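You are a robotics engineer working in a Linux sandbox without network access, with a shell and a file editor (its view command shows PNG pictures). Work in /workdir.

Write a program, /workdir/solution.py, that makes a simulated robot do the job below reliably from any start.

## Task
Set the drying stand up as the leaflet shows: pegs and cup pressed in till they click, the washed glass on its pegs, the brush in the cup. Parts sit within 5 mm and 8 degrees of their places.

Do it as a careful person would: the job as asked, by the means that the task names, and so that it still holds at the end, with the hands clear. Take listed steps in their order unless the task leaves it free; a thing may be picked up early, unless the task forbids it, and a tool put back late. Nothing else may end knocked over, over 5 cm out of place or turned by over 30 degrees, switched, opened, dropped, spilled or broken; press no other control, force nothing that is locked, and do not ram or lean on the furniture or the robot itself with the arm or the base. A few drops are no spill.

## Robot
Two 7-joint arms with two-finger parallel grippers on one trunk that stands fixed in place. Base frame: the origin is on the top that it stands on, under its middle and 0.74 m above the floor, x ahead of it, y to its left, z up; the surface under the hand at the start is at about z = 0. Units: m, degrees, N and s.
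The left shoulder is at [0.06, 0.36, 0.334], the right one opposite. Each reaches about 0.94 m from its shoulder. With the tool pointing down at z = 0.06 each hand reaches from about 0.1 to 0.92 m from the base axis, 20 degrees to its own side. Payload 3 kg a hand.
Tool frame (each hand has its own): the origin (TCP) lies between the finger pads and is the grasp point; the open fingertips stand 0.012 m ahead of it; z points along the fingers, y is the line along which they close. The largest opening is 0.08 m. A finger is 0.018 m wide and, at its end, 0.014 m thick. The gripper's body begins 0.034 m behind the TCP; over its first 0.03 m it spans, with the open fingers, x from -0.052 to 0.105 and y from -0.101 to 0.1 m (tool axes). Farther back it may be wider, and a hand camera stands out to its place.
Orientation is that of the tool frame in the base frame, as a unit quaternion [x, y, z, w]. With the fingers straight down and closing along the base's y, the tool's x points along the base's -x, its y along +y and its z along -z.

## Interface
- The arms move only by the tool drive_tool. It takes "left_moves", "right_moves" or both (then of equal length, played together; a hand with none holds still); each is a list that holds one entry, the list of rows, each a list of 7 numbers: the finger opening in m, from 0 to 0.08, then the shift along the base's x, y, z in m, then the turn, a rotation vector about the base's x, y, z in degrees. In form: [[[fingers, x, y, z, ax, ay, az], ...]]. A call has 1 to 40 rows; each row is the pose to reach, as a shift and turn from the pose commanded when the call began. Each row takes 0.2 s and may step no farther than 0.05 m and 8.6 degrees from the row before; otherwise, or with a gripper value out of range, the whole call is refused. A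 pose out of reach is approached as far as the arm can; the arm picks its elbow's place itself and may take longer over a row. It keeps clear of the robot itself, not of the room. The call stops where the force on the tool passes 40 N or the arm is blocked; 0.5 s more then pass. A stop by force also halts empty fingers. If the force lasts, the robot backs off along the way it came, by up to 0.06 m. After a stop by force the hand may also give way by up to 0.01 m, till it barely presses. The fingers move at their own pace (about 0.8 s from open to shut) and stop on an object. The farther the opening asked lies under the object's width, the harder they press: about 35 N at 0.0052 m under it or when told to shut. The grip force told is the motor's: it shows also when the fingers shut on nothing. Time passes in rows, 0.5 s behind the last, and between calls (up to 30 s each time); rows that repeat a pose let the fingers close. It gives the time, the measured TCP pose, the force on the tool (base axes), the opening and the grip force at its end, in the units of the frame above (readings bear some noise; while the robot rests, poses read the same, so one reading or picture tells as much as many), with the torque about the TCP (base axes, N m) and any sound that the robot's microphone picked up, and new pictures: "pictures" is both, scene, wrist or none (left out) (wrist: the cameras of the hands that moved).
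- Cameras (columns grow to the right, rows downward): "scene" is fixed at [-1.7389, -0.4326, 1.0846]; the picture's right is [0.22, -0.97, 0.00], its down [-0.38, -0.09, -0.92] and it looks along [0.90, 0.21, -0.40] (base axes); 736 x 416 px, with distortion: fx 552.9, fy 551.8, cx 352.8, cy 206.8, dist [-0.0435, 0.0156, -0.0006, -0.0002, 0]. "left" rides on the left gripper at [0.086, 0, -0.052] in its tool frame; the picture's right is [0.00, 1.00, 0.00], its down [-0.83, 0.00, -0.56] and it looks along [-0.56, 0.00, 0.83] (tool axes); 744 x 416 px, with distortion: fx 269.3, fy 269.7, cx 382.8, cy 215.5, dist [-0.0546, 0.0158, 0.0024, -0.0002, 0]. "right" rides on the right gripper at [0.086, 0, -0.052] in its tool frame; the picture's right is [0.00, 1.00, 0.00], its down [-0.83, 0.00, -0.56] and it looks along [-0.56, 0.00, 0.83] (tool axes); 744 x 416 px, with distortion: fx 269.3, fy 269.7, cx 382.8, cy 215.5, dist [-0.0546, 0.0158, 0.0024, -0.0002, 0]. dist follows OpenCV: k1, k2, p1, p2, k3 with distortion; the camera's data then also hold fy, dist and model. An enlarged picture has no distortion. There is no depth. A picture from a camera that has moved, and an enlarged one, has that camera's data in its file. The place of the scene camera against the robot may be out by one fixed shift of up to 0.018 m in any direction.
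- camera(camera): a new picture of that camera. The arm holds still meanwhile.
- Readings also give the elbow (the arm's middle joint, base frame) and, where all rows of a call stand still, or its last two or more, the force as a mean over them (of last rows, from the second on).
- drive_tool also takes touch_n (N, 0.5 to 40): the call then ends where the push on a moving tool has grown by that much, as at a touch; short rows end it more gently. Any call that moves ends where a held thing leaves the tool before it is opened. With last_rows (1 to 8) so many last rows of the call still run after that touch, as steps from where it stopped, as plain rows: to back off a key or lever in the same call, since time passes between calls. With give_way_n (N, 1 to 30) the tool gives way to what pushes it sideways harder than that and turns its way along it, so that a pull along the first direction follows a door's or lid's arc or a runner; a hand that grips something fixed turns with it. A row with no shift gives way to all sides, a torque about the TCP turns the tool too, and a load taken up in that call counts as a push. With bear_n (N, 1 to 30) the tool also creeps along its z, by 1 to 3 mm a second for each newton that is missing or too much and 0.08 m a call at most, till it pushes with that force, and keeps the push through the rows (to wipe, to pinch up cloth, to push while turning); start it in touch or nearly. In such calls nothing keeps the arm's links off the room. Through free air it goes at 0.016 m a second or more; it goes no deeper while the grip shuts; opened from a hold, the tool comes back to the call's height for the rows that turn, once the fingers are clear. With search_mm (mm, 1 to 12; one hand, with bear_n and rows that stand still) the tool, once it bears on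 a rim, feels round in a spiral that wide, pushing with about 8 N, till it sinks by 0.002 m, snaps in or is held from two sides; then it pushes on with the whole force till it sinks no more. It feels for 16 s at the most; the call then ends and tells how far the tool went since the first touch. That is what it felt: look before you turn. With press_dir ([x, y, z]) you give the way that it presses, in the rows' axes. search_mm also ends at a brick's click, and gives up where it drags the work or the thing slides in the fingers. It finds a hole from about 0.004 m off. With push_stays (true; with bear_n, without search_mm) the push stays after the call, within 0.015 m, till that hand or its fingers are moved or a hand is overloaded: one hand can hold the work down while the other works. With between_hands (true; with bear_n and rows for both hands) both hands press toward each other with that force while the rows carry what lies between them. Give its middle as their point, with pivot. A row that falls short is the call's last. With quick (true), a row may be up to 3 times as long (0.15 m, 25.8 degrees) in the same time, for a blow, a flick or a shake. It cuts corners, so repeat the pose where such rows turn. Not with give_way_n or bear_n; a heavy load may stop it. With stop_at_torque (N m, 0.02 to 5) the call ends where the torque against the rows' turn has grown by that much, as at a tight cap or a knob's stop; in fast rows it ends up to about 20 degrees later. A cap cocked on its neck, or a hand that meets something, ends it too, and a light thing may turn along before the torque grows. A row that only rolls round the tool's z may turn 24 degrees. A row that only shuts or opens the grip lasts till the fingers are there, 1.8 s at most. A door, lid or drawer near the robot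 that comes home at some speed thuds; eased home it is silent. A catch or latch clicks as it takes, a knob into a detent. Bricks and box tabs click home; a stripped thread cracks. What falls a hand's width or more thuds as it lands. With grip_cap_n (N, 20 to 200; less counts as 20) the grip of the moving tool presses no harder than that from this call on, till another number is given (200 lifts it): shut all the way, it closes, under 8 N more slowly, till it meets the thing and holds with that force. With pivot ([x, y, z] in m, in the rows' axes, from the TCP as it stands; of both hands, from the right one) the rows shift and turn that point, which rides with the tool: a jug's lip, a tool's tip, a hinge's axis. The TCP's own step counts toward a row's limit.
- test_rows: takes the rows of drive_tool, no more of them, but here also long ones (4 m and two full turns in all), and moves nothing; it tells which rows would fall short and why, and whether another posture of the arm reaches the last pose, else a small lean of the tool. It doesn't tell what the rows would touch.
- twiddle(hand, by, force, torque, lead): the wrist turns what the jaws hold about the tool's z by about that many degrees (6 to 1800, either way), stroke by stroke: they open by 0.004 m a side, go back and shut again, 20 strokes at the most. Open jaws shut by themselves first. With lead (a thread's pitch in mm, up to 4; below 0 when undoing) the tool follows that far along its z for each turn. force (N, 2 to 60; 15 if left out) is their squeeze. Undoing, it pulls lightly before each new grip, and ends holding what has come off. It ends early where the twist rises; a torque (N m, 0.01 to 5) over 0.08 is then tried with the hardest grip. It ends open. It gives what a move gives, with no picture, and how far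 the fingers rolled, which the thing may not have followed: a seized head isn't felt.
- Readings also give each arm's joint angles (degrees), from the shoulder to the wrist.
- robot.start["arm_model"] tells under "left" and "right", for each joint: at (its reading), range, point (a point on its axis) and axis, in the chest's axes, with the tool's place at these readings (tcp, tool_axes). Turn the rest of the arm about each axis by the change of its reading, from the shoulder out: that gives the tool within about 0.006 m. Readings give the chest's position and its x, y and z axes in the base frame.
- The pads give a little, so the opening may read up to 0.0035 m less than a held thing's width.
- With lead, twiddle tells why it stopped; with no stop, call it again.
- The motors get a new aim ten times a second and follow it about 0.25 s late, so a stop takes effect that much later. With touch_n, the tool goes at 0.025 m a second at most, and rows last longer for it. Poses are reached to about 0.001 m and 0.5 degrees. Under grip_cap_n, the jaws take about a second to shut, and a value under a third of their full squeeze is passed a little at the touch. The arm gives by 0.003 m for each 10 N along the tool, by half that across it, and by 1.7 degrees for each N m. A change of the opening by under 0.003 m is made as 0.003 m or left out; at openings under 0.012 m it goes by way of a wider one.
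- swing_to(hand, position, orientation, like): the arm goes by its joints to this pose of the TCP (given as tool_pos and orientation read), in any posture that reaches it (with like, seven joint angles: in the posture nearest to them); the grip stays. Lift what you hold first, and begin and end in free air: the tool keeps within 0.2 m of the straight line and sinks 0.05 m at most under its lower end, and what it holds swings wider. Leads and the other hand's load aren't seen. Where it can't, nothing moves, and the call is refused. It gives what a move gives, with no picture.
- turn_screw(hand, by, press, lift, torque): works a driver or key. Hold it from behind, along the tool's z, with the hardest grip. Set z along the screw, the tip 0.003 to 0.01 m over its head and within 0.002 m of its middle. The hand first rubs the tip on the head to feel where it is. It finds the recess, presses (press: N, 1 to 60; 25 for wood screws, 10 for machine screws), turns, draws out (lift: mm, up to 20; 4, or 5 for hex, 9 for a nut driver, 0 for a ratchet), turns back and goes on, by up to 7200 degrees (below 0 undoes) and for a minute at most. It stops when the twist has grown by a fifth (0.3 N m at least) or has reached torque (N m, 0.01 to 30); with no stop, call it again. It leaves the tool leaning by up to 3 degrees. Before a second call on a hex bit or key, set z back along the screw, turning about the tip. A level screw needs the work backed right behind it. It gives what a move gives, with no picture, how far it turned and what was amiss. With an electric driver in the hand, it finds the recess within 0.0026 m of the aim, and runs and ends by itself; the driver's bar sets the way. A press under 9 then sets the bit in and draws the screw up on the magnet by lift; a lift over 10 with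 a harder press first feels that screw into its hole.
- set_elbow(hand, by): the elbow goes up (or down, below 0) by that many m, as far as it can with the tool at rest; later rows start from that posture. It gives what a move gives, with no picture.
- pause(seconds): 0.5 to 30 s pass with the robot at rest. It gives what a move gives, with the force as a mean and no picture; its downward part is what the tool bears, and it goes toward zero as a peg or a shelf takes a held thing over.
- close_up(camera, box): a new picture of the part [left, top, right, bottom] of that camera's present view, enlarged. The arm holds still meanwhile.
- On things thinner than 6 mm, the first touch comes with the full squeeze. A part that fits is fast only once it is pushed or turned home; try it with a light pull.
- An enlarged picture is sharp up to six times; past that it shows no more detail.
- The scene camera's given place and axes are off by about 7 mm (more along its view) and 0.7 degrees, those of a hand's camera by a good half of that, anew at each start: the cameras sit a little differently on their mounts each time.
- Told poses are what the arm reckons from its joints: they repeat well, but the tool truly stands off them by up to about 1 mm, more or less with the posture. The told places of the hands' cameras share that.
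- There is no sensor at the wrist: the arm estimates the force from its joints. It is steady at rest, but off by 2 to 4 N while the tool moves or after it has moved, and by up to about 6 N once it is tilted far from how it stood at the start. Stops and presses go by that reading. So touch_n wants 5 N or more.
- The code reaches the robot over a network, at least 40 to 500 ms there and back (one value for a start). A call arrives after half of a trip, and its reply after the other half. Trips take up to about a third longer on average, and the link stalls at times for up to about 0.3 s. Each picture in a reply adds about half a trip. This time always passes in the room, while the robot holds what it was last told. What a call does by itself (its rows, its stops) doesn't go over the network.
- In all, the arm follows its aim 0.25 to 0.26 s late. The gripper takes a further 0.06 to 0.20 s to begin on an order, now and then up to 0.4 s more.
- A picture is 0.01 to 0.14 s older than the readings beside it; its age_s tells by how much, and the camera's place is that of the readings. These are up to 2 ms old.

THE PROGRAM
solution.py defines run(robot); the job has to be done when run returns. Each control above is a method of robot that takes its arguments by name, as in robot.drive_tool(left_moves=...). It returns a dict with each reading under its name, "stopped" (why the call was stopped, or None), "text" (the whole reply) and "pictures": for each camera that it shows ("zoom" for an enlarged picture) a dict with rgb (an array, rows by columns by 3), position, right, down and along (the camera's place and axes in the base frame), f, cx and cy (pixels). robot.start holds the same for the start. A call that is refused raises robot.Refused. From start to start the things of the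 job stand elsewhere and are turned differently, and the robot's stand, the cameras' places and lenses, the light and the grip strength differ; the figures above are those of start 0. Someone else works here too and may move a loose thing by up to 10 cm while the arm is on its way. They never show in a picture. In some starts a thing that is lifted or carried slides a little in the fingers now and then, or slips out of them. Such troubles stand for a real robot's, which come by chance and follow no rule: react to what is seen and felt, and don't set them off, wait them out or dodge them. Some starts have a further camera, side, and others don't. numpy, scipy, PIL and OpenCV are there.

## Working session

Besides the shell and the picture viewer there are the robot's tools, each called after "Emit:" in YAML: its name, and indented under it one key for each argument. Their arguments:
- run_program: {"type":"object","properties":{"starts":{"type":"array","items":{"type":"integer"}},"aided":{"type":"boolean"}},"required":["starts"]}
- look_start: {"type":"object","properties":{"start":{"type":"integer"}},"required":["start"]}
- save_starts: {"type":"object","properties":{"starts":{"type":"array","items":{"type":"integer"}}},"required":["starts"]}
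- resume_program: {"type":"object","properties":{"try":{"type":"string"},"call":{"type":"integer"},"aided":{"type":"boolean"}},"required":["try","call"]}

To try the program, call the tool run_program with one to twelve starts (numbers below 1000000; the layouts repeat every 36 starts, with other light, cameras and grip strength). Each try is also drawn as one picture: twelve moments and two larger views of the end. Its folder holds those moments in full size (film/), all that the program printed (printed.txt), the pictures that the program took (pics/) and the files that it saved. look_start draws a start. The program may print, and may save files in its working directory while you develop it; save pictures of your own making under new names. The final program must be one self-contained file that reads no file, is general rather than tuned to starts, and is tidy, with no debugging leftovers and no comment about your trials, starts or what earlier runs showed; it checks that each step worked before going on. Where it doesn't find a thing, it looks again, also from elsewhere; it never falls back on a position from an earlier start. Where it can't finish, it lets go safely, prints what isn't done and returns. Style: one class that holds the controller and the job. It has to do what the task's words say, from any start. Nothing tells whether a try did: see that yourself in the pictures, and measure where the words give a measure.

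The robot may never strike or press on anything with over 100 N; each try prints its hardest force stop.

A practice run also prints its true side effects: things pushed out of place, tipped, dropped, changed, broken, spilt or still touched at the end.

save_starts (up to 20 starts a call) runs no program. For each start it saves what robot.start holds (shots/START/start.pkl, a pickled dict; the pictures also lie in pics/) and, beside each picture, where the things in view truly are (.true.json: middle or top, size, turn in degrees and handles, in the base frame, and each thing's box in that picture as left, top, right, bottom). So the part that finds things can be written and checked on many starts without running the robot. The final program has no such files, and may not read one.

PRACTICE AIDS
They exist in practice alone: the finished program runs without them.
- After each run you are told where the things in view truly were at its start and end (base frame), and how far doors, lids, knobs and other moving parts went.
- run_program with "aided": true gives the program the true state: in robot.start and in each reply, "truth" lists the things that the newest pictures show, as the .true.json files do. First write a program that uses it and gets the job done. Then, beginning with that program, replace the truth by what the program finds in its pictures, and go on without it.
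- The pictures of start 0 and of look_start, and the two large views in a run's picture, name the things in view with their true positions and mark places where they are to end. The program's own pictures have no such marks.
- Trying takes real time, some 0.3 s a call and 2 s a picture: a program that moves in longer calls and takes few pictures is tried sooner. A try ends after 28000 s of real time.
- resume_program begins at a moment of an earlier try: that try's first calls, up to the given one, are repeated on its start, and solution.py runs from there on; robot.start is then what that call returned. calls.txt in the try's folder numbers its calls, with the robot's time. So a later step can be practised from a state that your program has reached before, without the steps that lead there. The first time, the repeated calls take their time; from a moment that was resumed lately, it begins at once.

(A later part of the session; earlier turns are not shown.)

```bash
cd /workdir; wc -l src/*.py dev.py ex7.py ksim.py; cat src/a_head.py src/b_const.py
```

```text
   21 src/a_head.py
  125 src/b_const.py
  285 src/c_geom.py
  318 src/d_vis.py
  367 src/e_class.py
  225 src/f_see.py
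  251 src/g_job.py
   94 dev.py
    5 ex7.py
   75 ksim.py
 1766 total
"""Sets up the drying stand: pegs and cup clicked in, glass on the pegs, brush in the cup.

Every part is a solid of revolution.  The hand cameras find it by fitting its outline, a
planner picks a grip that serves both for taking it and for putting it in upright, and each
arm move is checked first against a model of the arms, the room and the other parts.
Lengths are in metres, angles in degrees.
"""
from functools import lru_cache
from itertools import islice
from types import SimpleNamespace as Record

import cv2
import numpy as np
from scipy.ndimage import gaussian_filter1d
from scipy.optimize import least_squares
from scipy.spatial import cKDTree
from scipy.spatial.transform import Rotation

HANDS = ("left", "right")
UP = np.array([0.0, 0.0, 1.0])

# The workplace, in the stand's frame: origin on the table under the middle of the base.
BOARD_TOP, BASE_TOP = 0.011, 0.031
BOARD = ((-0.15, -0.36, -0.1), (0.37, 0.36, BOARD_TOP))
BASE = ((-0.07, -0.115, -0.1), (0.07, 0.115, BASE_TOP))
NEXT_TABLE = ((-0.3, 0.72, -0.1), (0.5, 2.0, 0.3))
LEAFLET_FOOT, LEAFLET_LEAN, LEAFLET_HALF, LEAFLET_TOP = 0.168, 35.0, 0.212, 0.278
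BACK_WALL, SIDE_WALL = 0.39, -0.64
SOCKETS = np.array([(x, y, BASE_TOP) for x in (0.034, -0.034) for y in (0.075, 0.0, -0.075)])
HOLE_RADIUS, RING_RADIUS = 0.005, 0.0085
BRUSH_HOLDER = (-0.08, -0.19, 0.0135, 0.041)
HOLDERS = [BRUSH_HOLDER] + [(x, y, 0.012, 0.028) for x in (-0.08, 0.02, 0.115) for y in (0.19, 0.3)]


def kind(colour, steps, holds, takes, pinches, flat, propped):
    """A kind of part, from sizes in mm.

    steps are the (top, radius) of its cylinders from the foot up.  holds and takes are the (height, width) of
    places to grip it across: for putting it in, and for picking it up.  pinches are the (height, width, distance
    from the axis) of places to grip it lengthwise.  It rests at the angles flat from upright on a flat top,
    and at the angles propped on an edge or in a holder.
    """
    tops, radii = np.array([(0, 0)] + steps + [(0, 0)]).T
    outline, chamfer = [], 1.0 if colour in ("white", "yellow", "black") else 0.7
    for i in range(1, len(steps) + 1):
        for z, neighbour, way in ((tops[i - 1], radii[i - 1], 1), (tops[i], radii[i + 1], -1)):
            cut = [(z, radii[i] - chamfer), (z + way * chamfer, radii[i])]
            outline += cut[::way] if neighbour < radii[i] - chamfer else [(z, radii[i])]
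    core = np.average((tops[:-2] + tops[1:-1]) / 2, weights=np.diff(tops[:-1]) * radii[1:-1] ** 2)
    return Record(colour=colour, outline=np.array(outline) / 1000, length=tops.max() / 1000, core=core / 1000,
                  holds=np.array(holds) / 1000, takes=np.array(takes) / 1000, pinches=np.array(pinches) / 1000,
                  flat=flat, tilts=flat + propped)


KINDS = {
    "long peg": kind("white", [(13, 5), (23, 19), (94, 3.5)], [(72, 7), (55, 7)], [(18, 38), (36, 7), (55, 7)],
                     [(18, 10, 16)], (102,), (0, 43, 90, 112)),
    "short peg": kind("yellow", [(13, 5), (23, 19), (58.3, 3.5)], [(42, 7), (48, 7)], [(18, 38), (36, 7), (48, 7)],
                      [(18, 10, 16)], (90,), (0, 43, 70, 113)),
    "cup": kind("black", [(13, 5), (59, 13.5)], [(47, 27), (52, 27)], [(23, 27), (36, 27), (50, 27)],
                [(29.5, 59, 0)], (90,), (0, 65, 108, 180)),
    "brush": kind("red", [(75, 6.9), (93.5, 1.1), (127, 6.8)], [(107, 14), (64, 14)], [(45, 14), (20, 14)],
                  [], (90,), (0, 80, 100)),
    "green glass": kind("green", [(24.4, 12.1), (92, 7.8)], [(70, 16), (82, 16)], [(38, 16), (13, 25), (62, 16)],
                        [], (0, 94), (25, 80)),
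    "blue glass": kind("blue", [(8, 15.6), (66, 10.7), (86, 8.7)], [(78, 18), (57, 22)], [(36, 22), (22, 22), (54, 22)],
                       [], (0, 94), (25, 80)),
    "orange glass": kind("orange", [(18, 14.8), (27.5, 11.5), (48, 7.1)], [(40, 14.5)], [(10, 30), (42, 14.5)],
                         [(24, 48, 0)], (0, 90), (25, 70, 105)),
    "purple glass": kind("purple", [(26, 12.3), (50, 7.3)], [(40, 15)], [(14, 25), (42, 15)],
                         [(25, 50, 0)], (0, 90), (25, 70, 102)),
    "pink glass": kind("pink", [(11, 17.1), (24.3, 11), (45, 7)], [(37, 14.5)], [(7, 35), (39, 14.5)],
                       [(22.5, 45, 0)], (0, 106), (25, 70, 90)),
}

# Colours, once the board has its own: hue, spread of hue, and the strengths at which they begin, are sure and end.
BOARD_COLOUR = np.array([0.88, 1.0, 1.17])
OPPONENTS = np.array([(1 / 3, 1 / 3, 1 / 3), (0.866, -0.866, 0), (0.5, 0.5, -1)])
PAINTS = {"yellow": (10, 10, 0.3, 0.55, 2), "red": (60, 10, 0.6, 0.8, 2)}
TINTS = {"orange": (28, 11, 0.15, 0.32, 1.2), "pink": (76, 22, 0.08, 0.18, 0.6), "purple": (146, 22, 0.08, 0.2, 2),
         "blue": (191, 14, 0.14, 0.3, 2), "green": (303, 38, 0.07, 0.18, 2)}

LIKELY, SURE, EDGED = 0.3, 0.45, 0.55
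ROUNDS, DETOUR = 24, 9.0

# Rounds of views over the workplace: the points looked at on either side of the base, and from how far.
SURVEYS = [[(x, side * y, distance) for side in (-1, 1) for x, y in points] for points, distance in (
    (((0.06, 0.3), (-0.15, 0.2)), 0.36),
    (((0.09, 0.08), (0.14, 0.34), (-0.02, 0.46), (-0.08, 0.27), (-0.2, 0.17), (-0.15, 0.04)), 0.28))]

# The leaflet's steps in their order: the part and its socket; then the height of each kind's foot once it is home.
STEPS = (("long peg", 0), ("long peg", 2), ("cup", 1), ("short peg", 3), ("short peg", 4), ("short peg", 5),
         ("green glass", 0), ("blue glass", 2), ("brush", 1), ("orange glass", 3), ("purple glass", 4), ("pink glass", 5))
SEATS = dict.fromkeys(KINDS, 0.010) | {"long peg": -0.013, "short peg": -0.013, "cup": -0.013, "brush": 0.004}

# The arm: modified Denavit-Hartenberg links (a, d, alpha), and how readings map to their angles.
LINKS = ((0, 0.333, 0), (0, 0, -90), (0, 0.316, 90), (0.0825, 0, 90), (-0.0825, 0.384, -90),
         (0, 0, 90), (0.088, 0, 90))
TOOL_LENGTH, TOOL_TURN = 0.207, 135.0
ARM_FOOT = {"left": np.array([0.06, 0.36, 0.001]), "right": np.array([0.06, -0.36, 0.001])}
JOINT_SIGN = {"left": np.array([-1, 1, -1, -1, -1, -1, -1]), "right": np.array([1, 1, 1, -1, 1, -1, 1])}
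JOINT_ZERO = np.array([0, 0, 0, 0, 0, 180, 45])
JOINT_LOW = np.array([-164, -99, -164, 6, -164, -33, -209])
JOINT_HIGH = np.array([164, 99, 164, 174, 164, 179, 119])
JOINT_EASY = np.array([0, 0, 0, 125, 0, 60, -45])
JOINT_WEIGHT = np.array([0.6, 0.6, 0.8, 0.5, 0.5, 0.5, 0.08])
JOINT_SWEEP = np.array([1, 1, 1, 1, 0.6, 0.6, 0.3])
PARKED = np.array([0, -25, 0, 118, 0, 87, 0])

# Balls that cover the links (link, x, y, z, radius), and those of the fixed bodies.
ARM_BALLS = np.array([
    (0, 0, 0, -0.17, 0.06), (0, 0, 0, -0.12, 0.06), (0, 0, -0.03, -0.06, 0.06), (0, 0, -0.03, 0, 0.06),
    (0, 0, -0.075, 0, 0.06), (1, 0, 0, 0.03, 0.06), (1, 0, 0, 0.075, 0.06), (1, 0, -0.06, 0.03, 0.06),
    (1, 0, -0.12, 0, 0.06), (1, 0, -0.17, 0, 0.06), (2, 0, 0, -0.1, 0.06), (2, 0, 0, -0.06, 0.055),
    (2, 0.08, 0.06, 0, 0.055), (2, 0.08, 0.02, 0, 0.055), (3, 0, 0, 0.02, 0.055), (3, 0, 0, 0.06, 0.055),
    (3, -0.08, 0.06, 0, 0.055), (3, -0.08, 0.095, 0, 0.06), (4, 0, 0, -0.22, 0.06), (4, 0, 0.05, -0.18, 0.05),
    (4, 0, 0.08, -0.14, 0.035), (4, 0, 0.09, -0.08, 0.035), (4, 0, 0.075, 0, 0.055), (4, 0, 0.04, 0, 0.055),
    (5, 0, 0, 0.005, 0.052), (5, 0.088, 0.035, 0, 0.052), (5, 0.088, -0.01, 0, 0.052), (6, 0, 0, 0.07, 0.05)])
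FOREARM = 18
HAND_BALLS = np.array([(0, y, -0.07, 0.04) for y in (-0.075, -0.025, 0.025, 0.075)] + [
    (0.093, 0, -0.065, 0.025), (-0.04, 0, -0.062, 0.025), (0, -0.045, -0.01, 0.025),
    (0, 0.045, -0.01, 0.025), (0, 0, -0.01, 0.025), (0, -0.065, -0.13, 0.03), (0, 0.065, -0.13, 0.03)])
FOOT_BALLS = np.array([(0, 0, 0.03, 0.075), (0, 0, 0.125, 0.088), (-0.075, 0, 0.045, 0.075),
                       (-0.02, 0.06, 0, 0.04), (-0.02, -0.06, 0, 0.04), (-0.1, 0.06, 0, 0.04), (-0.1, -0.06, 0, 0.04)])
MAST_BALLS = np.array([(0, 0, 0.02, 0.058), (0, 0, 0.065, 0.055), (0.05, 0, 0.1, 0.035), (-0.08, 0, 0.1, 0.04),
                       (-0.13, 0, 0.9, 0.08)] + [(0.011 - 0.21 * z, 0, z, 0.04) for z in np.arange(0.12, 0.85, 0.05)])
FIXED_BALLS = np.concatenate([MAST_BALLS] + [FOOT_BALLS + np.r_[foot, 0] for foot in ARM_FOOT.values()])
FOOT_HULL = np.array([(x, side * y, z) for side in (1, -1) for x, y, z in (
    (0.075, 0.025, 0), (0.058, 0.06, 0), (0.03, 0.1, 0), (0.03, 0.1, 0.02), (-0.16, 0.1, 0), (-0.16, 0.1, 0.02),
    (0.06, 0.025, 0.14), (0.025, 0.06, 0.14), (-0.1, 0.05, 0.14))])
SPOKES = np.array([(x, y, z) for x in (-1, 0, 1) for y in (-1, 0, 1) for z in (-1, 0, 1) if x or y or z], float)

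# Boxes (low corner, high corner) that cover the hand in the tool frame, and the left finger's.
HAND_BOXES = np.array([
    ((-0.02, -0.101, -0.11), (0.02, 0.101, -0.034)), ((-0.052, -0.018, -0.082), (-0.02, 0.018, -0.044)),
    ((0.076, -0.022, -0.083), (0.108, 0.022, -0.048)), ((0.02, -0.008, -0.098), (0.08, 0.008, -0.068)),
    ((-0.032, -0.032, -0.11), (0.032, 0.032, -0.09)), ((-0.044, -0.044, -0.16), (0.044, 0.044, -0.106)),
    ((-0.022, -0.1, -0.15), (0.022, 0.1, -0.11))])
FINGER_BOXES = np.array([((-0.009, 0, -0.006), (0.009, 0.014, 0.012)),
                         ((-0.0105, 0.002, -0.034), (0.0105, 0.026, -0.006))])
PAD_MIDDLE = 0.003
OPEN, SPARE, EMPTY = 0.08, 0.016, 0.002
CAMERA_AT = np.array([0.086, 0.0, -0.052])
CAMERA_LEAN = 34.3
```

```bash
cd /workdir; cat src/c_geom.py src/e_class.py
```

```text
def unit(v):
    return v / np.maximum(np.linalg.norm(v, axis=-1, keepdims=True), 1e-12)


def angle(a, b):
    return np.degrees(np.arccos(np.clip(np.sum(unit(a) * unit(b), -1), -1, 1)))


def turn(axis, degrees):
    """Rotation matrices about coordinate axis 0, 1 or 2."""
    c, s = np.cos(np.radians(degrees)), np.sin(np.radians(degrees))
    i, j = (axis + 1) % 3, (axis + 2) % 3
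    m = np.zeros(np.shape(c) + (3, 3))
    m[..., axis, axis] = 1
    m[..., i, i], m[..., i, j], m[..., j, i], m[..., j, j] = c, -s, s, c
    return m


def frame(axes=np.eye(3), origin=(0, 0, 0)):
    pose = np.zeros(np.broadcast_shapes(np.shape(axes)[:-2], np.shape(origin)[:-1]) + (4, 4))
    pose[..., :3, :3], pose[..., :3, 3], pose[..., 3, 3] = axes, origin, 1
    return pose


def moved(pose, shift):
    return frame(pose[..., :3, :3], pose[..., :3, 3] + shift)


def into(pose, points):
    """Points given in a frame, expressed in that frame's parent."""
    return points @ np.swapaxes(pose[..., :3, :3], -1, -2) + pose[..., None, :3, 3]


def out_of(pose, points):
    return (points - pose[..., None, :3, 3]) @ pose[..., :3, :3]


def axis_frame(foot, axis):
    """A frame with z along the axis and y level."""
    axis = unit(np.asarray(axis, float))
    y = unit(np.cross(UP, axis)) if abs(axis[2]) < 0.9 else unit(np.cross(axis, (1.0, 0, 0)))
    return frame(np.column_stack([np.cross(y, axis), y, axis]), foot)


def pose_gap(a, b):
    """The shift and the rotation vector that take pose a to pose b."""
    return b[:3, 3] - a[:3, 3], Rotation.from_matrix(b[:3, :3] @ a[:3, :3].T).as_rotvec(degrees=True)


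def box_distance(points, low, high):
    d = np.maximum(np.subtract(low, points), points - high)
    return np.linalg.norm(np.maximum(d, 0), axis=-1) + np.minimum(d.max(-1), 0)


def ball_gap(a, a_radii, b, b_radii):
    """The least gap between two sets of balls, for each leading index."""
    square = (a * a).sum(-1)[..., None] + (b * b).sum(-1)[..., None, :] - 2 * a @ np.swapaxes(b, -1, -2)
    return (np.sqrt(np.maximum(square, 0)) - a_radii[:, None] - b_radii).min((-1, -2))


def surface_points(outline, spacing):
    """Points spread over a solid of revolution about z."""
    outline, points = np.vstack([(outline[0][0], 0), outline, (outline[-1][0], 0)]), []
    for a, b in zip(outline[:-1], outline[1:]):
        for z, r in np.linspace(a, b, max(1, round(np.linalg.norm(b - a) / spacing)), endpoint=False):
            t = np.linspace(0, 2 * np.pi, max(4, round(2 * np.pi * r / spacing)), endpoint=False)
            points.append(np.column_stack([r * np.cos(t), r * np.sin(t), np.full_like(t, z)]))
    return np.concatenate(points)


@lru_cache
def skin(name, spacing=0.007):
    return surface_points(KINDS[name].outline, spacing)


@lru_cache
def holder_points():
    return np.concatenate([surface_points([(BOARD_TOP, r), (top, r)], 0.007) + (x, y, 0) for x, y, r, top in HOLDERS])


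def hand_boxes(opening):
    left = FINGER_BOXES + (0, opening / 2, 0)
    return np.concatenate([HAND_BOXES, left, np.sort(left * (1, -1, 1), axis=1)])


def box_edge_points(boxes):
    share = np.array([(x, y, z) for x in (0, 1) for y in (0, 0.25, 0.5, 0.75, 1) for z in (0, 1)])
    return (boxes[:, None, 0] * (1 - share) + boxes[:, None, 1] * share).reshape(-1, 3)


def link_frames(hand, joints):
    """The frames of the seven links and of the tool, for joint readings (..., 7)."""
    q = np.asarray(joints, float) * JOINT_SIGN[hand] + JOINT_ZERO
    pose, frames = frame(origin=ARM_FOOT[hand]), []
    for i, (a, d, alpha) in enumerate(LINKS):
        twist = turn(0, alpha)
        pose = pose @ frame(twist @ turn(2, q[..., i]), twist @ (a, 0, d))
        frames.append(pose)
    return np.stack(frames + [pose @ frame(turn(2, TOOL_TURN), (0, 0, TOOL_LENGTH))], -3)


def arm_balls(frames):
    """Middles of the balls that cover an arm and its hand, and their radii."""
    link = ARM_BALLS[:, 0].astype(int)
    arm = [into(frames[..., i, :, :], ARM_BALLS[link == i, 1:4]) for i in range(7)]
    balls = np.concatenate(arm + [into(frames[..., 7, :, :], HAND_BALLS[:, :3])], -2)
    return balls, np.r_[ARM_BALLS[:, 4], HAND_BALLS[:, 3]]


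def joint_room(joints):
    return np.minimum(joints - JOINT_LOW, JOINT_HIGH - joints).min(-1)


def postures(hand, poses, step=8.0):
    """All joint readings that reach the tool poses, sampled over the last joint, and their pose index."""
    last = np.arange(JOINT_LOW[6] + 4, JOINT_HIGH[6] - 3, step) * JOINT_SIGN[hand][6] + JOINT_ZERO[6]
    index, q7 = np.repeat(np.arange(len(poses)), len(last)), np.tile(last, len(poses))
    axes6 = poses[index, :3, :3] @ turn(2, -TOOL_TURN - q7) @ turn(0, -90)
    wrist = poses[index, :3, 3] - TOOL_LENGTH * poses[index, :3, 2] - LINKS[6][0] * axes6[:, :, 0]
    v = np.einsum("nij,ni->nj", axes6, ARM_FOOT[hand] + LINKS[0][1] * UP - wrist)
    upper, fore = complex(-LINKS[3][0], -LINKS[2][1]), complex(LINKS[4][0], LINKS[4][1])
    with np.errstate(invalid="ignore"):
        bend = np.arccos((abs(upper) ** 2 + abs(fore) ** 2 - (v * v).sum(1)) / (2 * abs(upper) * abs(fore)))
        q4 = bend + np.angle(upper) - np.angle(fore)
        v4 = upper * np.exp(-1j * q4) - fore
        roll = np.arcsin(v[:, 2] / v4.real)
    ok = np.isfinite(roll)
    index, q7, axes6, v, q4, v4, roll = (x[ok] for x in (index, q7, axes6, v, np.degrees(q4), v4, roll))
    found = []
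    for q5 in (roll, np.pi - roll):
        q6 = np.degrees(np.arctan2(v4.imag, v4.real * np.cos(q5)) - np.arctan2(v[:, 1], v[:, 0]))
        q5 = np.degrees(q5)
        m = axes6 @ turn(2, -q6) @ turn(0, -90) @ turn(2, -q5) @ turn(0, 90) @ turn(2, -q4) @ turn(0, -90)
        for s in (1, -1):
            shoulder = np.degrees([np.arctan2(s * m[:, 1, 2], s * m[:, 0, 2]), s * np.arccos(np.clip(m[:, 2, 2], -1, 1)),
                                   np.arctan2(s * m[:, 2, 1], -s * m[:, 2, 0])])
            found.append(np.column_stack([*shoulder, q4, q5, q6, q7]))
    joints = (np.concatenate(found) - JOINT_ZERO) * JOINT_SIGN[hand]
    joints = (joints - JOINT_LOW) % 360 + JOINT_LOW
    ok = joint_room(joints) > 3
    return joints[ok], np.tile(index, 4)[ok]


def straight_path(hand, joints, goal):
    """The joint readings along a straight tool move with the least joint motion, as the arm makes it."""
    joints = np.array(joints, float)
    start = link_frames(hand, joints)[7]
    shift, spin = pose_gap(start, goal)
    count = int(max(np.linalg.norm(shift) / 0.01, np.linalg.norm(spin) / 4)) + 1
    path = [joints]
    for t in np.arange(1, count + 1) / count:
        aim = frame(Rotation.from_rotvec(spin * t, degrees=True).as_matrix() @ start[:3, :3], start[:3, 3] + shift * t)
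        for _ in range(3):
            frames = link_frames(hand, joints)
            axes = frames[:7, :3, 2] * JOINT_SIGN[hand][:, None]
            jacobian = np.hstack([np.cross(axes, frames[7, :3, 3] - frames[:7, :3, 3]), axes]).T
            miss, twist = pose_gap(frames[7], aim)
            error = np.r_[miss, np.radians(twist)]
            joints = joints + np.degrees(jacobian.T @ np.linalg.solve(jacobian @ jacobian.T + 1e-5 * np.eye(6), error))
        if np.linalg.norm(error) > 1e-3 or np.abs(joints - path[-1]).max() > 15:
            return None
        path.append(joints)


def joint_line(a, b):
    return np.linspace(a, b, int(np.abs((b - a) * JOINT_SWEEP).max() / 2) + 2)


def swings(hand, a, b):
    """The corners that cut a stretch in joint space into swings along which the tool stays near a straight line."""
    tips = link_frames(hand, joint_line(a, b))[:, 7, :3, 3]
    stray = np.linalg.norm(tips - np.linspace(tips[0], tips[-1], len(tips)), axis=1).max()
    if stray < 0.12 and tips[:, 2].min() > min(tips[0, 2], tips[-1, 2]) - 0.025 and np.abs(b - a)[:6].max() < 80:
        return [b] if np.abs(b - a).max() > 0.3 else []
    return swings(hand, a, (a + b) / 2) + swings(hand, (a + b) / 2, b)


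def make_grip(pose, width, cost=0.0, skew=0, span=None):
    """A grip: the tool's pose in the part's frame, and the part's width between the pads.

    A skewed grip comes in turned about the fingers' length and has to span more; the pads turn the part as they shut.
    """
    return Record(pose=pose, width=width, cost=cost, skew=skew, span=span or width)


def hand_gaps(points, pose, opening):
    """How far each point is from the hand's body and from its fingers."""
    boxes = hand_boxes(opening)
    gaps = box_distance(out_of(pose, points)[:, None], boxes[:, 0], boxes[:, 1])
    return gaps[:, :len(HAND_BOXES)].min(1), gaps[:, len(HAND_BOXES):].min(1)


def cross_grips(name, places, leans, depths):
    """The grips across a kind of part at which neither fingers nor hand meet the rest of it, with their leans."""
    points = skin(name, 0.003)
    for rank, (height, width) in enumerate(places):
        wider = np.hypot(points[:, 0], points[:, 1]) > width / 2 + 0.0003
        for lean, depth in zip(*combinations(leans, depths)):
            axes = turn(1, lean + 180)
            pose = frame(axes, height * UP - (PAD_MIDDLE - depth) * axes[:, 2])
            body, fingers = hand_gaps(points, pose, width)
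            if body.min() > 0.004 and fingers[wider].min(initial=1) > 0.0015:
                yield lean, make_grip(pose, width, (depth / 0.004) ** 2 + 0.7 * rank)


@lru_cache
def putting_grips(name):
    """The grips from above, by which a part can be put in."""
    return [make_grip(grip.pose, grip.width, grip.cost + (lean / 30) ** 2)
            for lean, grip in cross_grips(name, KINDS[name].holds, range(-60, 61, 15), [0.0])]


@lru_cache
def square_grips(name):
    """All grips that come in square to a part: across it, or lengthwise."""
    shape = KINDS[name]
    found = [make_grip(grip.pose, grip.width, grip.cost + min(((abs(lean) - 90) / 50) ** 2, 1) + (lean > 0))
             for lean, grip in cross_grips(name, shape.takes, range(-180, 180, 15), (0, 0.004, -0.003, -0.0055))]
    return found + [make_grip(frame(turn(1, -90) @ turn(2, flip), (PAD_MIDDLE + aside, 0, height)), width, 2.5)
                    for height, width, aside in shape.pinches for flip in (90, -90)]


@lru_cache
def passing_grips(name):
    """The grips that leave the other hand room to take the part over."""
    rolls = frame(turn(2, np.arange(0, 360, 90)))
    return [grip for grip in square_grips(name) if any(
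        passing_gap(grip, rolls @ way.pose, way.width).max() > 0.003 for way in putting_grips(name))]


@lru_cache
def lifting_grips(name):
    """The grips that serve at least for moving a part elsewhere, skewed ones included."""
    points = skin(name, 0.003)
    found = list(square_grips(name))
    for grip in square_grips(name):
        for skew in (-40, -20, 20, 40) if abs(grip.pose[2, 2]) < 0.55 else ():
            spans = (span for span in np.arange(grip.width, OPEN - 0.006, 0.004)
                     if np.min(hand_gaps(points, grip.pose @ frame(turn(2, skew)), span)) > 0)
            if span := next(spans, None):
                found.append(make_grip(grip.pose, grip.width, grip.cost + abs(skew) / 10, skew, span))
    return found


def hands_gap(a, a_opening, b, b_opening):
    """The least gap between a hand at poses a and the other at poses b, along the axes that can part their boxes."""
    between = np.linalg.inv(a) @ b
    theirs = np.swapaxes(between[..., :3, :3], -1, -2)
    ours = np.broadcast_to(np.eye(3), theirs.shape)
    axes = np.concatenate([ours, theirs] + [unit(np.cross(axis, theirs)) for axis in np.eye(3)], -2)
    spans = []
    for pose, opening in ((frame(), a_opening), (between, b_opening)):
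        boxes = hand_boxes(opening)
        middles = axes @ np.swapaxes(into(pose, boxes.mean(1)), -1, -2)
        spans += [middles, np.abs(axes @ pose[..., :3, :3]) @ np.ptp(boxes, axis=1).T / 2]
    gaps = np.abs(spans[0][..., None] - spans[2][..., None, :]) - spans[1][..., None] - spans[3][..., None, :]
    return gaps.max(-3).min((-1, -2))


def passing_gap(give, hold, width):
    """The least gap between the hands while one comes to the poses hold and shuts, and the other opens and leaves."""
    steps = (0, 0.01, 0.025, 0.05)
    return np.min([hands_gap(give.pose, give.width, moved(hold, step * UP), width + SPARE) for step in steps]
                  + [hands_gap(backed(give.pose, step), give.width + SPARE, hold, width) for step in steps]
                  + [hands_gap(give.pose, give.width, hold, width)], 0)


def ways_in(stance):
    """Where a hand may come from to a part that rests: from above or aslant in the plane of its pads, far or near."""
    across = stance.pose[:3, 1]
    up = unit(UP - across * across[2])
    return [length * unit(up + slant * np.cross(up, across)) for length in (0.065, 0.04) for slant in (0, 0.35, -0.35, 0.8, -0.8)]


def backed(pose, distance):
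    return moved(pose, -distance * pose[..., :3, 2])


def other_hand(hand):
    return HANDS[hand == "left"]


def combinations(*values):
    return [grid.ravel() for grid in np.meshgrid(*values, indexing="ij")]


class Setback(Exception):
    """A step did not work out and has to be tried anew."""


class DryingStand:
    """The controller of the two arms and the job that they do."""

    def __init__(self, robot):
        self.robot = robot
        self.now = robot.start
        self.stand = None
        self.parts = [Record(name=name, pose=None, sure=False, done=False) for name, _ in STEPS]
        self.filled = {}
        self.tried = []
        self.surveyed = False
        self.held = dict.fromkeys(HANDS)
        self.opening = dict.fromkeys(HANDS, OPEN)
        self.mount = {hand: frame() for hand in HANDS}
        self.white = {hand: np.ones(3) for hand in HANDS}
        self.lens = {hand: make_view(robot.start["pictures"][hand], hand) for hand in HANDS}
        for hand, lens in self.lens.items():
            lens.on_tool = np.linalg.inv(self.tool(hand)) @ lens.told
        self.random = np.random.default_rng(0)

    # ----- Readings and moves -----

    def joints(self, hand):
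        return np.array(self.now[hand + "_joint angles"], float)

    def tool(self, hand):
        return frame(Rotation.from_quat(self.now[hand + "_orientation"]).as_matrix(), self.now[hand + "_tool_pos"])

    def width(self, hand):
        return self.now[hand + "_gripper_width"]

    def grip_of(self, hand):
        return make_grip(np.linalg.inv(self.held[hand].pose), self.held[hand].width)

    def drive(self, hand, goal=None, opening=None, step=0.03, rest=0, **options):
        """Moves the tool straight toward the goal; it has to get there unless it is told to feel for something."""
        shift, spin = pose_gap(self.tool(hand), goal) if goal is not None else (np.zeros(3), np.zeros(3))
        if opening is not None:
            self.opening[hand] = float(np.clip(opening, 0, OPEN))
        count = min(int(max(np.linalg.norm(shift) / step, np.linalg.norm(spin) / 7)) + 1, 40 - rest)
        shares = list(np.arange(1, count + 1) / count) + [1.0] * rest
< truncated lines 333-424 >
...RM_BALLS)
        arm = balls[:, 8:links]
        room = np.minimum(self.room_distance(arm), cKDTree(self.clutter()).query(arm)[0]) - radii[8:links]
        other_balls, other_radii = arm_balls(link_frames(other, other_joints))
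        return np.min([
            room.min(-1) - 0.022,
            ball_gap(balls[:, 8:], radii[8:], FIXED_BALLS[:, :3], FIXED_BALLS[:, 3]) - 0.012,
            ball_gap(arm, radii[8:links], other_balls, other_radii) - 0.02,
            ball_gap(balls[:, links:], radii[links:], other_balls[:links], other_radii[:links]) - 0.02,
            ball_gap(balls[:, FOREARM + 2:], radii[FOREARM + 2:], balls[:, :10], radii[:10]) - 0.012,
            ball_gap(balls[:, links:], radii[links:], balls[:, 14:FOREARM + 3], radii[14:FOREARM + 3]) - 0.005], 0)

    # ----- Planning -----

    def route(self, hand, start, goal):
        """The corners of a free route in joint space, cut into swings that stay near a straight line.

        Trees of free stretches grow from both ends, first straight up and then at random, till they meet.
        """
        other = other_hand(hand)

        def slack(joints):
            poses = link_frames(hand, joints)[:, 7]
            near = np.minimum(self.hand_clearance(poses, self.opening[hand]), self.load_clearance(hand, poses))
            between = hands_gap(self.tool(other), self.opening[other], poses, self.opening[hand])
            return np.min([self.arm_slack(hand, joints, self.joints(other)), near - 0.025, between - 0.035], 0)

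        ends = np.minimum(slack(np.array([start, goal])) - 0.002, 0)

        def free(a, b):
            path = joint_line(a, b)
            need = np.minimum(*[np.minimum(end + 0.0005 * np.abs(path - q).max(1), 0) for end, q in zip(ends, (start, goal))])
            return all((slack(path[i::4]) >= need[i::4]).all() for i in range(min(4, len(path))))

        def nearest(tree, joints):
            return min(tree, key=lambda branch: np.linalg.norm((branch[-1] - joints) * JOINT_SWEEP))

        if free(start, goal):
            return swings(hand, start, goal)
        trees = [[start]], [[goal]]
        for count in range(500):
            ours, theirs = trees[count % 2], trees[1 - count % 2]
            if count < 8:
                branch = ours[-1]
                path = straight_path(hand, branch[-1], moved(link_frames(hand, branch[-1])[7], 0.05 * UP))
                tip = branch[-1] if path is None else path[-1]
            else:
                aim = self.random.dirichlet((1, 1, 1)) @ [start, goal, PARKED] + self.random.normal(0, 10 + count / 10, 7)
                branch = nearest(ours, aim)
                tip = branch[-1] + (aim - branch[-1]) * min(1, self.random.choice((12, 25, 50)) / np.abs(aim - branch[-1]).max())
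            if joint_room(tip) > 3 and free(branch[-1], tip):
                ours.append(branch + [tip])
                if free(tip, (rest := nearest(theirs, tip))[-1]):
                    points, corners = (ours[-1] + rest[::-1])[::-1 if count % 2 else 1], []
                    while len(points) > 1:
                        far = next(i for i in range(len(points) - 1, 0, -1) if i == 1 or free(points[0], points[i]))
                        corners, points = corners + swings(hand, points[0], points[far]), points[far:]
                    return corners
        raise Setback(f"the {hand} arm has no free route")

    def reach(self, hand, poses):
        """For each tool pose the best posture that is free, and its cost; infinite where there is none.

        Poses like those already tried in this step cost more, so that a new try goes another way.
        """
        cost, best = np.full(len(poses), np.inf), np.zeros((len(poses), 7))
        for first in range(0, len(poses), 150):
            joints, index = postures(hand, poses[first:first + 150])
            strain = ((joints - JOINT_EASY) / 90) ** 2 @ JOINT_WEIGHT + (np.maximum(18 - joint_room(joints), 0) / 10) ** 2
            order = np.lexsort((strain, index))
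            joints, index, strain = joints[order], index[order] + first, strain[order]
            rank = np.arange(len(index)) - np.searchsorted(index, index)
            for low, high in ((0, 1), (1, 4), (4, 10), (10, 16), (16, 22), (22, 28)):
                tried = np.flatnonzero((rank >= low) & (rank < high) & (strain < np.minimum(cost[index], 5)))
                if len(tried):
                    slack = self.arm_slack(hand, joints[tried])
                    total = strain[tried] + np.where(slack > 0, (np.maximum(0.03 - slack, 0) / 0.02) ** 2, np.inf)
                    for i, value in zip(tried, total):
                        if value < cost[index[i]]:
                            cost[index[i]], best[index[i]] = value, joints[i]
        for _, pose in (entry for entry in self.tried if entry[0] == hand):
            alike = np.sum(poses[:, :3, :3] * pose[:3, :3], (1, 2)) > 2.88
            cost += 3.0 * (alike & (np.linalg.norm(poses[:, :3, 3] - pose[:3, 3], axis=1) < 0.08))
        return cost, best

    def way_out(self, hand, joints, shift, opening, skip, other_joints=PARKED):
        """The posture at the end of a straight shift of the tool, if that way is free."""
        path = straight_path(hand, joints, moved(link_frames(hand, joints)[7], shift))
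        if path is None or joint_room(path).min() < 3 or self.arm_slack(hand, path, other_joints).min() < -0.004:
            return None
        return path[-1] if self.hand_clearance(link_frames(hand, path)[:, 7], opening, skip).min() > 0.0005 else None

    def stances(self, hand, part, part_pose, ways, step=15.0):
        """The postures in which a hand has a part at a pose by one of these grips, cheapest first."""
        which, rolls = combinations(np.arange(len(ways), dtype=int), np.arange(0, 360, step))
        entries = np.array([way.pose @ frame(turn(2, way.skew)) for way in ways]).reshape(-1, 4, 4)
        poses = axis_frame(part_pose[:3, 3], part_pose[:3, 2]) @ frame(turn(2, rolls)) @ entries[which]
        usable = (np.abs(poses[:, 2, 1]) < 0.6) & (poses[:, 2, 2] < -0.3)
        usable[usable] = ball_gap(into(poses[usable], HAND_BALLS[:, :3]), HAND_BALLS[:, 3], FIXED_BALLS[:, :3], FIXED_BALLS[:, 3]) > 0.012
        which, poses = which[usable], poses[usable]
        spans = np.array([way.span for way in ways])[which]
        cramp, openings = np.full(len(poses), np.inf), spans + SPARE
        for spare, extra in ((SPARE, 0), (SPARE / 2, 1), (SPARE / 4, 3)):
            for span in set(spans[(cramp > extra) & (spans + spare <= OPEN)]):
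                chosen = np.flatnonzero((spans == span) & (cramp > extra))
                gap = self.hand_clearance(poses[chosen], span + spare, part)
                value = np.where(gap > 0.001, (np.maximum(0.008 - gap, 0) / 0.004) ** 2 + extra, np.inf)
                better = value < cramp[chosen]
                cramp[chosen[better]], openings[chosen[better]] = value[better], span + spare
        cost = cramp + np.array([way.cost for way in ways])[which] + (poses[:, 2, 1] / 0.25) ** 2 + 2 * (1 + poses[:, 2, 2])
        eyes = into(poses, CAMERA_AT[None]) + 0.06 * UP
        sight = eyes + np.linspace(0, 0.85, 14)[:, None] * (middle_of(part.name, part_pose) - eyes)
        cost += 2 * (cKDTree(self.clutter([part])).query(sight, distance_upper_bound=0.012)[0].min(-1, initial=1) < 0.012)
        order, found = np.argsort(cost)[:min(np.isfinite(cost).sum(), 1200)], []
        for first in range(0, len(order), 120):
            chosen = order[first:first + 120]
            found += [Record(hand=hand, grip=ways[which[i]], part_pose=part_pose, pose=poses[i], opening=openings[i],
                             joints=joints, cost=cost[i] + strain)
                      for i, strain, joints in zip(chosen, *self.reach(hand, poses[chosen])) if strain < np.inf]
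            if len(found) > 30:
                break
        return sorted(found, key=lambda stance: stance.cost)

    def open_stance(self, stances, part, shifts):
        """The first of the stances that has a free way in, with that way and the posture from which it starts."""
        things = cKDTree(self.clutter([part]))
        for stance in stances[:25]:
            points = into(stance.part_pose, skin(part.name, 0.005))
            for stance.shift in shifts(stance):
                steps = np.linspace(0, 1, 14)[:, None, None] * stance.shift
                gaps = np.minimum(self.room_distance(points + steps), things.query(points + steps)[0]).min(-1)
                passing = np.min(hand_gaps((points - steps).reshape(-1, 3), stance.pose, stance.opening))
                if passing > 0.001 and gaps.min() > min(gaps[0], 0.004) - 0.001:
                    stance.over = self.way_out(stance.hand, stance.joints, stance.shift, stance.opening, part)
                    if stance.over is not None:
                        return stance
        return None

    def plan_put(self, hand, part, place, ways):
        """How a hand can bring a part down to its place by one of these grips."""
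        return self.open_stance(self.stances(hand, part, place.pose, ways), part, lambda _: [place.rise * UP])

    def plan_take(self, part, place):
        """How to pick a part up: by a grip that also puts it in, or by one from which the other hand takes it."""
        offers = []
        for hand in HANDS:
            for final, ways, step in ((True, putting_grips(part.name), 15), (False, passing_grips(part.name), 7.5)):
                stances = self.stances(hand, part, part.pose, ways, step)
                offers += [(stance.cost + 2.5 * (not final), final, stance) for stance in stances[:12]]
        refused = []
        for cost, final, stance in sorted(offers, key=lambda offer: offer[0]):
            key = stance.hand, id(stance.grip)
            if key not in refused and len(refused) < 10 and self.open_stance([stance], part, ways_in):
                if (self.plan_put(stance.hand, part, place, [stance.grip]) if final
                        else self.plan_handover(stance.hand, part, place, stance.grip)):
                    stance.cost, stance.final = cost, final
                    return stance
                refused.append(key)
        return None

    def plan_lift(self, part):
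        """How to pick a part up by any grip at all."""
        stances = [stance for hand in HANDS for stance in self.stances(hand, part, part.pose, lifting_grips(part.name), 10)]
        return self.open_stance(sorted(stances, key=lambda stance: stance.cost), part, ways_in)

    def plan_rest(self, hand, place):
        """Where a hand can put its part down; if a place is given, so that the part can be taken for it from there."""
        part, shape = self.held[hand].part, KINDS[self.held[hand].part.name]
        local = plan_grid((-0.11, -0.45), (0.11, 0.45), 0, 0.015).reshape(-1, 3)
        spots = into(self.stand, local)
        edge = np.abs(box_distance(local[:, :2], *np.array(BOARD)[:, :2]))
        room = np.min([cKDTree(self.clutter()[:, :2]).query(spots[:, :2])[0], box_distance(local, *BASE), edge + 0.015,
                       LEAFLET_FOOT - local[:, 0] - 0.03, spots[:, 0] - 0.2], 0)
        offers = []
        for _ in range(4):
            spot = spots[room.argmax()]
            room[np.linalg.norm(spots - spot, axis=1) < 0.07] = -1
            for pose in self.resting_poses(part.name, spot, shape.flat, 45):
                if cKDTree(self.clutter()).query(into(pose, skin(part.name)))[0].min() > 0.01:
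                    offers += self.stances(hand, part, pose, [self.grip_of(hand)])[:1]
        offers = (stance for stance in sorted(offers, key=lambda stance: stance.cost) if self.open_stance([stance], part, ways_in))
        offers = list(islice(offers, 8))
        for stance in offers if place else ():
            if self.plan_take(Record(name=part.name, pose=stance.part_pose), place):
                return stance
        return offers[0] if offers else None

    def plan_handover(self, giver, part, place, grip):
        """Where the two hands can meet so that the other takes a part by a grip that puts it in."""
        taker, side = other_hand(giver), 1 if giver == "left" else -1
        puts = self.stances(taker, part, place.pose, putting_grips(part.name))
        ways = list({id(stance.grip): stance.grip for stance in puts}.values())[:8]
        if not ways:
            return None
        which, rolls = combinations(np.arange(len(ways)), np.arange(0, 360, 30.0))
        holds = frame(turn(2, rolls)) @ np.array([way.pose for way in ways])[which]
        gap = np.concatenate([passing_gap(grip, holds[which == i], way.width) for i, way in enumerate(ways)])
        facing = holds[:, :2, 0] @ grip.pose[:2, 2]
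        awkward = np.array([way.cost for way in ways])[which] + 0.5 * (1 - facing) + (np.maximum(0.006 - gap, 0) / 0.002) ** 2
        chosen = [i for i in np.argsort(awkward) if gap[i] > 0.002][:5]
        x, y, z, heading, tilt, roll = combinations(
            (0.24, 0.32), (-0.06, 0.06), (0.14, 0.21), -side * np.array([65, 90, 115]), (35, 55, 75), (-40, -20, 0, 20, 40))
        roll = roll - np.degrees(np.arctan2(grip.pose[1, 2], grip.pose[0, 2]))
        meets = frame(turn(2, heading) @ turn(1, tilt) @ turn(2, roll), np.column_stack([x, y, z]))
        give_cost, give = self.reach(giver, meets @ grip.pose)
        give_cost += 6 * z
        best = np.argsort(give_cost)[:150]
        best = best[np.isfinite(give_cost[best])]
        best = best[self.hand_clearance(meets[best] @ grip.pose, grip.width + SPARE, part) > 0.025]
        offers = []
        for i in chosen:
            take_cost, take = self.reach(taker, meets[best] @ holds[i])
            offers += [(awkward[i] + give_cost[m] + take_cost[k], i, m, take[k]) for k, m in enumerate(best) if take_cost[k] < np.inf]
        for cost, i, m, take in sorted(offers, key=lambda offer: offer[0])[:40]:
            way, gives = ways[which[i]], meets[m] @ grip.pose
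            over = self.way_out(taker, take, 0.06 * meets[m, :3, 2], way.width + SPARE, part, give[m])
            if over is not None and self.way_out(giver, give[m], -0.09 * gives[:3, 2], grip.width + SPARE, part, take) is not None:
                return Record(cost=cost, give=give[m], over=over, grip=make_grip(holds[i], way.width))
        return None

    def plan_view(self, hand, target, distance, yaws, slants=(0,), sides=(0,)):
        """The cost and posture of the best of these views of a point by a hand's camera."""
        yaw, slant, side = combinations(yaws, slants, sides)
        axes = turn(2, side) @ turn(1, slant) @ turn(2, yaw - side) @ turn(1, 180) @ turn(2, 90)
        camera = frame(turn(1, -CAMERA_LEAN) @ turn(2, 90), CAMERA_AT)
        poses = frame(axes, target - distance * axes[:, :, 2]) @ np.linalg.inv(camera)
        cost, joints = self.reach(hand, poses)
        cost += (slant / 25) ** 2 + np.where(self.hand_clearance(poses, self.opening[hand]) > 0.025, 0, np.inf)
        return cost.min(), joints[cost.argmin()]
```

```bash
cd /workdir; sed -n 40,142p src/e_class.py
```

```text
    def drive(self, hand, goal=None, opening=None, step=0.03, rest=0, **options):
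        """Moves the tool straight toward the goal; it has to get there unless it is told to feel for something."""
        shift, spin = pose_gap(self.tool(hand), goal) if goal is not None else (np.zeros(3), np.zeros(3))
        if opening is not None:
            self.opening[hand] = float(np.clip(opening, 0, OPEN))
        count = min(int(max(np.linalg.norm(shift) / step, np.linalg.norm(spin) / 7)) + 1, 40 - rest)
        shares = list(np.arange(1, count + 1) / count) + [1.0] * rest
        rows = [[self.opening[hand], *(np.r_[shift, spin] * share).tolist()] for share in shares]
        self.now = self.robot.drive_tool(**{hand + "_moves": [rows]}, **options)
        if self.held[hand] and self.width(hand) < EMPTY:
            raise Setback(f"the {self.held[hand].part.name} has left the {hand} hand")
        if goal is not None and "touch_n" not in options and self.distance_to(hand, goal) > 0.005:
            raise Setback(f"the {hand} hand fell short: {self.now['stopped']}")

    def distance_to(self, hand, pose):
        return np.linalg.norm(pose[:3, 3] - self.tool(hand)[:3, 3])

    def swing(self, hand, joints):
        """Swings the arm to these joint readings; where it finds no way, in halves, and a short stretch by rows."""
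        start, goal = self.joints(hand), link_frames(hand, joints)[7]
        try:
            self.now = self.robot.swing_to(
                hand=hand, position=goal[:3, 3].tolist(), like=joints.tolist(),
                orientation=Rotation.from_matrix(goal[:3, :3]).as_quat().tolist())
        except self.robot.Refused:
            if np.abs((joints - start) * JOINT_SWEEP).max() < 16:
                return self.drive(hand, goal)
            self.swing(hand, (start + joints) / 2)
            if np.abs(self.joints(hand) - (start + joints) / 2).max() > 12:
                raise Setback(f"the {hand} arm does not follow its route") from None
            self.swing(hand, joints)
        if self.now["stopped"]:
            raise Setback(f"the {hand} arm was stopped: {self.now['stopped']}")

    def travel(self, hand, joints):
        """Takes the arm to these joint readings along a route that is free."""
        self.tried.append((hand, link_frames(hand, joints)[7]))
        for _ in range(6):
            for corner in self.route(hand, self.joints(hand), joints):
                self.swing(hand, corner)
                if np.abs(self.joints(hand) - corner).max() > 6:
                    break
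            if self.distance_to(hand, self.tried[-1][1]) < 0.005 and np.abs(self.joints(hand) - joints).max() < 25:
                return
        raise Setback(f"the {hand} arm does not follow its route")

    def go(self, hand, joints):
        """Parks the other arm and takes this one to these joint readings."""
        if np.abs(self.joints(other_hand(hand)) - PARKED).max() > 8:
            self.travel(other_hand(hand), PARKED)
        self.travel(hand, joints)

    # ----- Clearances -----

    def room_distance(self, points):
        """How far points are from the table, the board, the base, the leaflet and the walls."""
        if self.stand is None:
            return points[..., 2] - LEAFLET_TOP * (points[..., 0] > 0.48) - 0.14 * (points[..., 0] <= 0.48)
        p = out_of(self.stand, points.reshape(-1, 3))
        x, y, z = p.T
        lean = np.radians(LEAFLET_LEAN)
        face = (LEAFLET_FOOT - x) * np.cos(lean) + (z - BOARD_TOP) * np.sin(lean)
        leaflet = np.max([face, np.abs(y) - LEAFLET_HALF, z - LEAFLET_TOP], 0)
        boxes = [box_distance(p, *box) for box in (BOARD, BASE, NEXT_TABLE)]
        return np.min([z, BACK_WALL - x, y - SIDE_WALL, leaflet, *boxes], 0).reshape(points.shape[:-1])

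    def clutter(self, skip=()):
        """Points on the holders and on the parts, but for those to skip and those in a hand."""
        if self.stand is None:
            return np.full((1, 3), 10.0)
        skip = [*skip, *(load.part for load in self.held.values() if load)]
        parts = [part for part in self.parts if part.pose is not None and all(part is not other for other in skip)]
        return np.concatenate([into(self.stand, holder_points())] + [into(part.pose, skin(part.name)) for part in parts])

    def hand_clearance(self, poses, opening, skip=None):
        """The least distance of the hand from the room and the parts, at each tool pose."""
        boxes = hand_boxes(opening)
        gap = np.minimum(self.room_distance(into(poses, box_edge_points(boxes))).min(-1), 0.04)
        points = self.clutter([skip])
        low, high = boxes[:, 0].min(0), boxes[:, 1].max(0)
        for i in np.flatnonzero(gap > 0):
            local = out_of(poses[i], points)
            local = local[((local > low - gap[i]) & (local < high + gap[i])).all(1)]
            gap[i] = box_distance(local[:, None], boxes[:, 0], boxes[:, 1]).min(initial=gap[i])
        return gap

    def load_clearance(self, hand, poses):
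        """The least distance of the held part from the room and the other parts."""
        load = self.held[hand]
        if not load:
            return np.full(len(poses), 0.04)
        points = into(poses @ load.pose, skin(load.part.name, 0.012))
        return np.minimum(self.room_distance(points), cKDTree(self.clutter()).query(points)[0]).min(-1)

    def arm_slack(self, hand, joints, other_joints=PARKED):
        """How much more than needed the arm keeps off the room, the parts and the robot itself."""
        other = other_hand(hand)
        balls, radii = arm_balls(link_frames(hand, joints))
        links = len(ARM_BALLS)
        arm = balls[:, 8:links]
        room = np.minimum(self.room_distance(arm), cKDTree(self.clutter()).query(arm)[0]) - radii[8:links]
        other_balls, other_radii = arm_balls(link_frames(other, other_joints))
```

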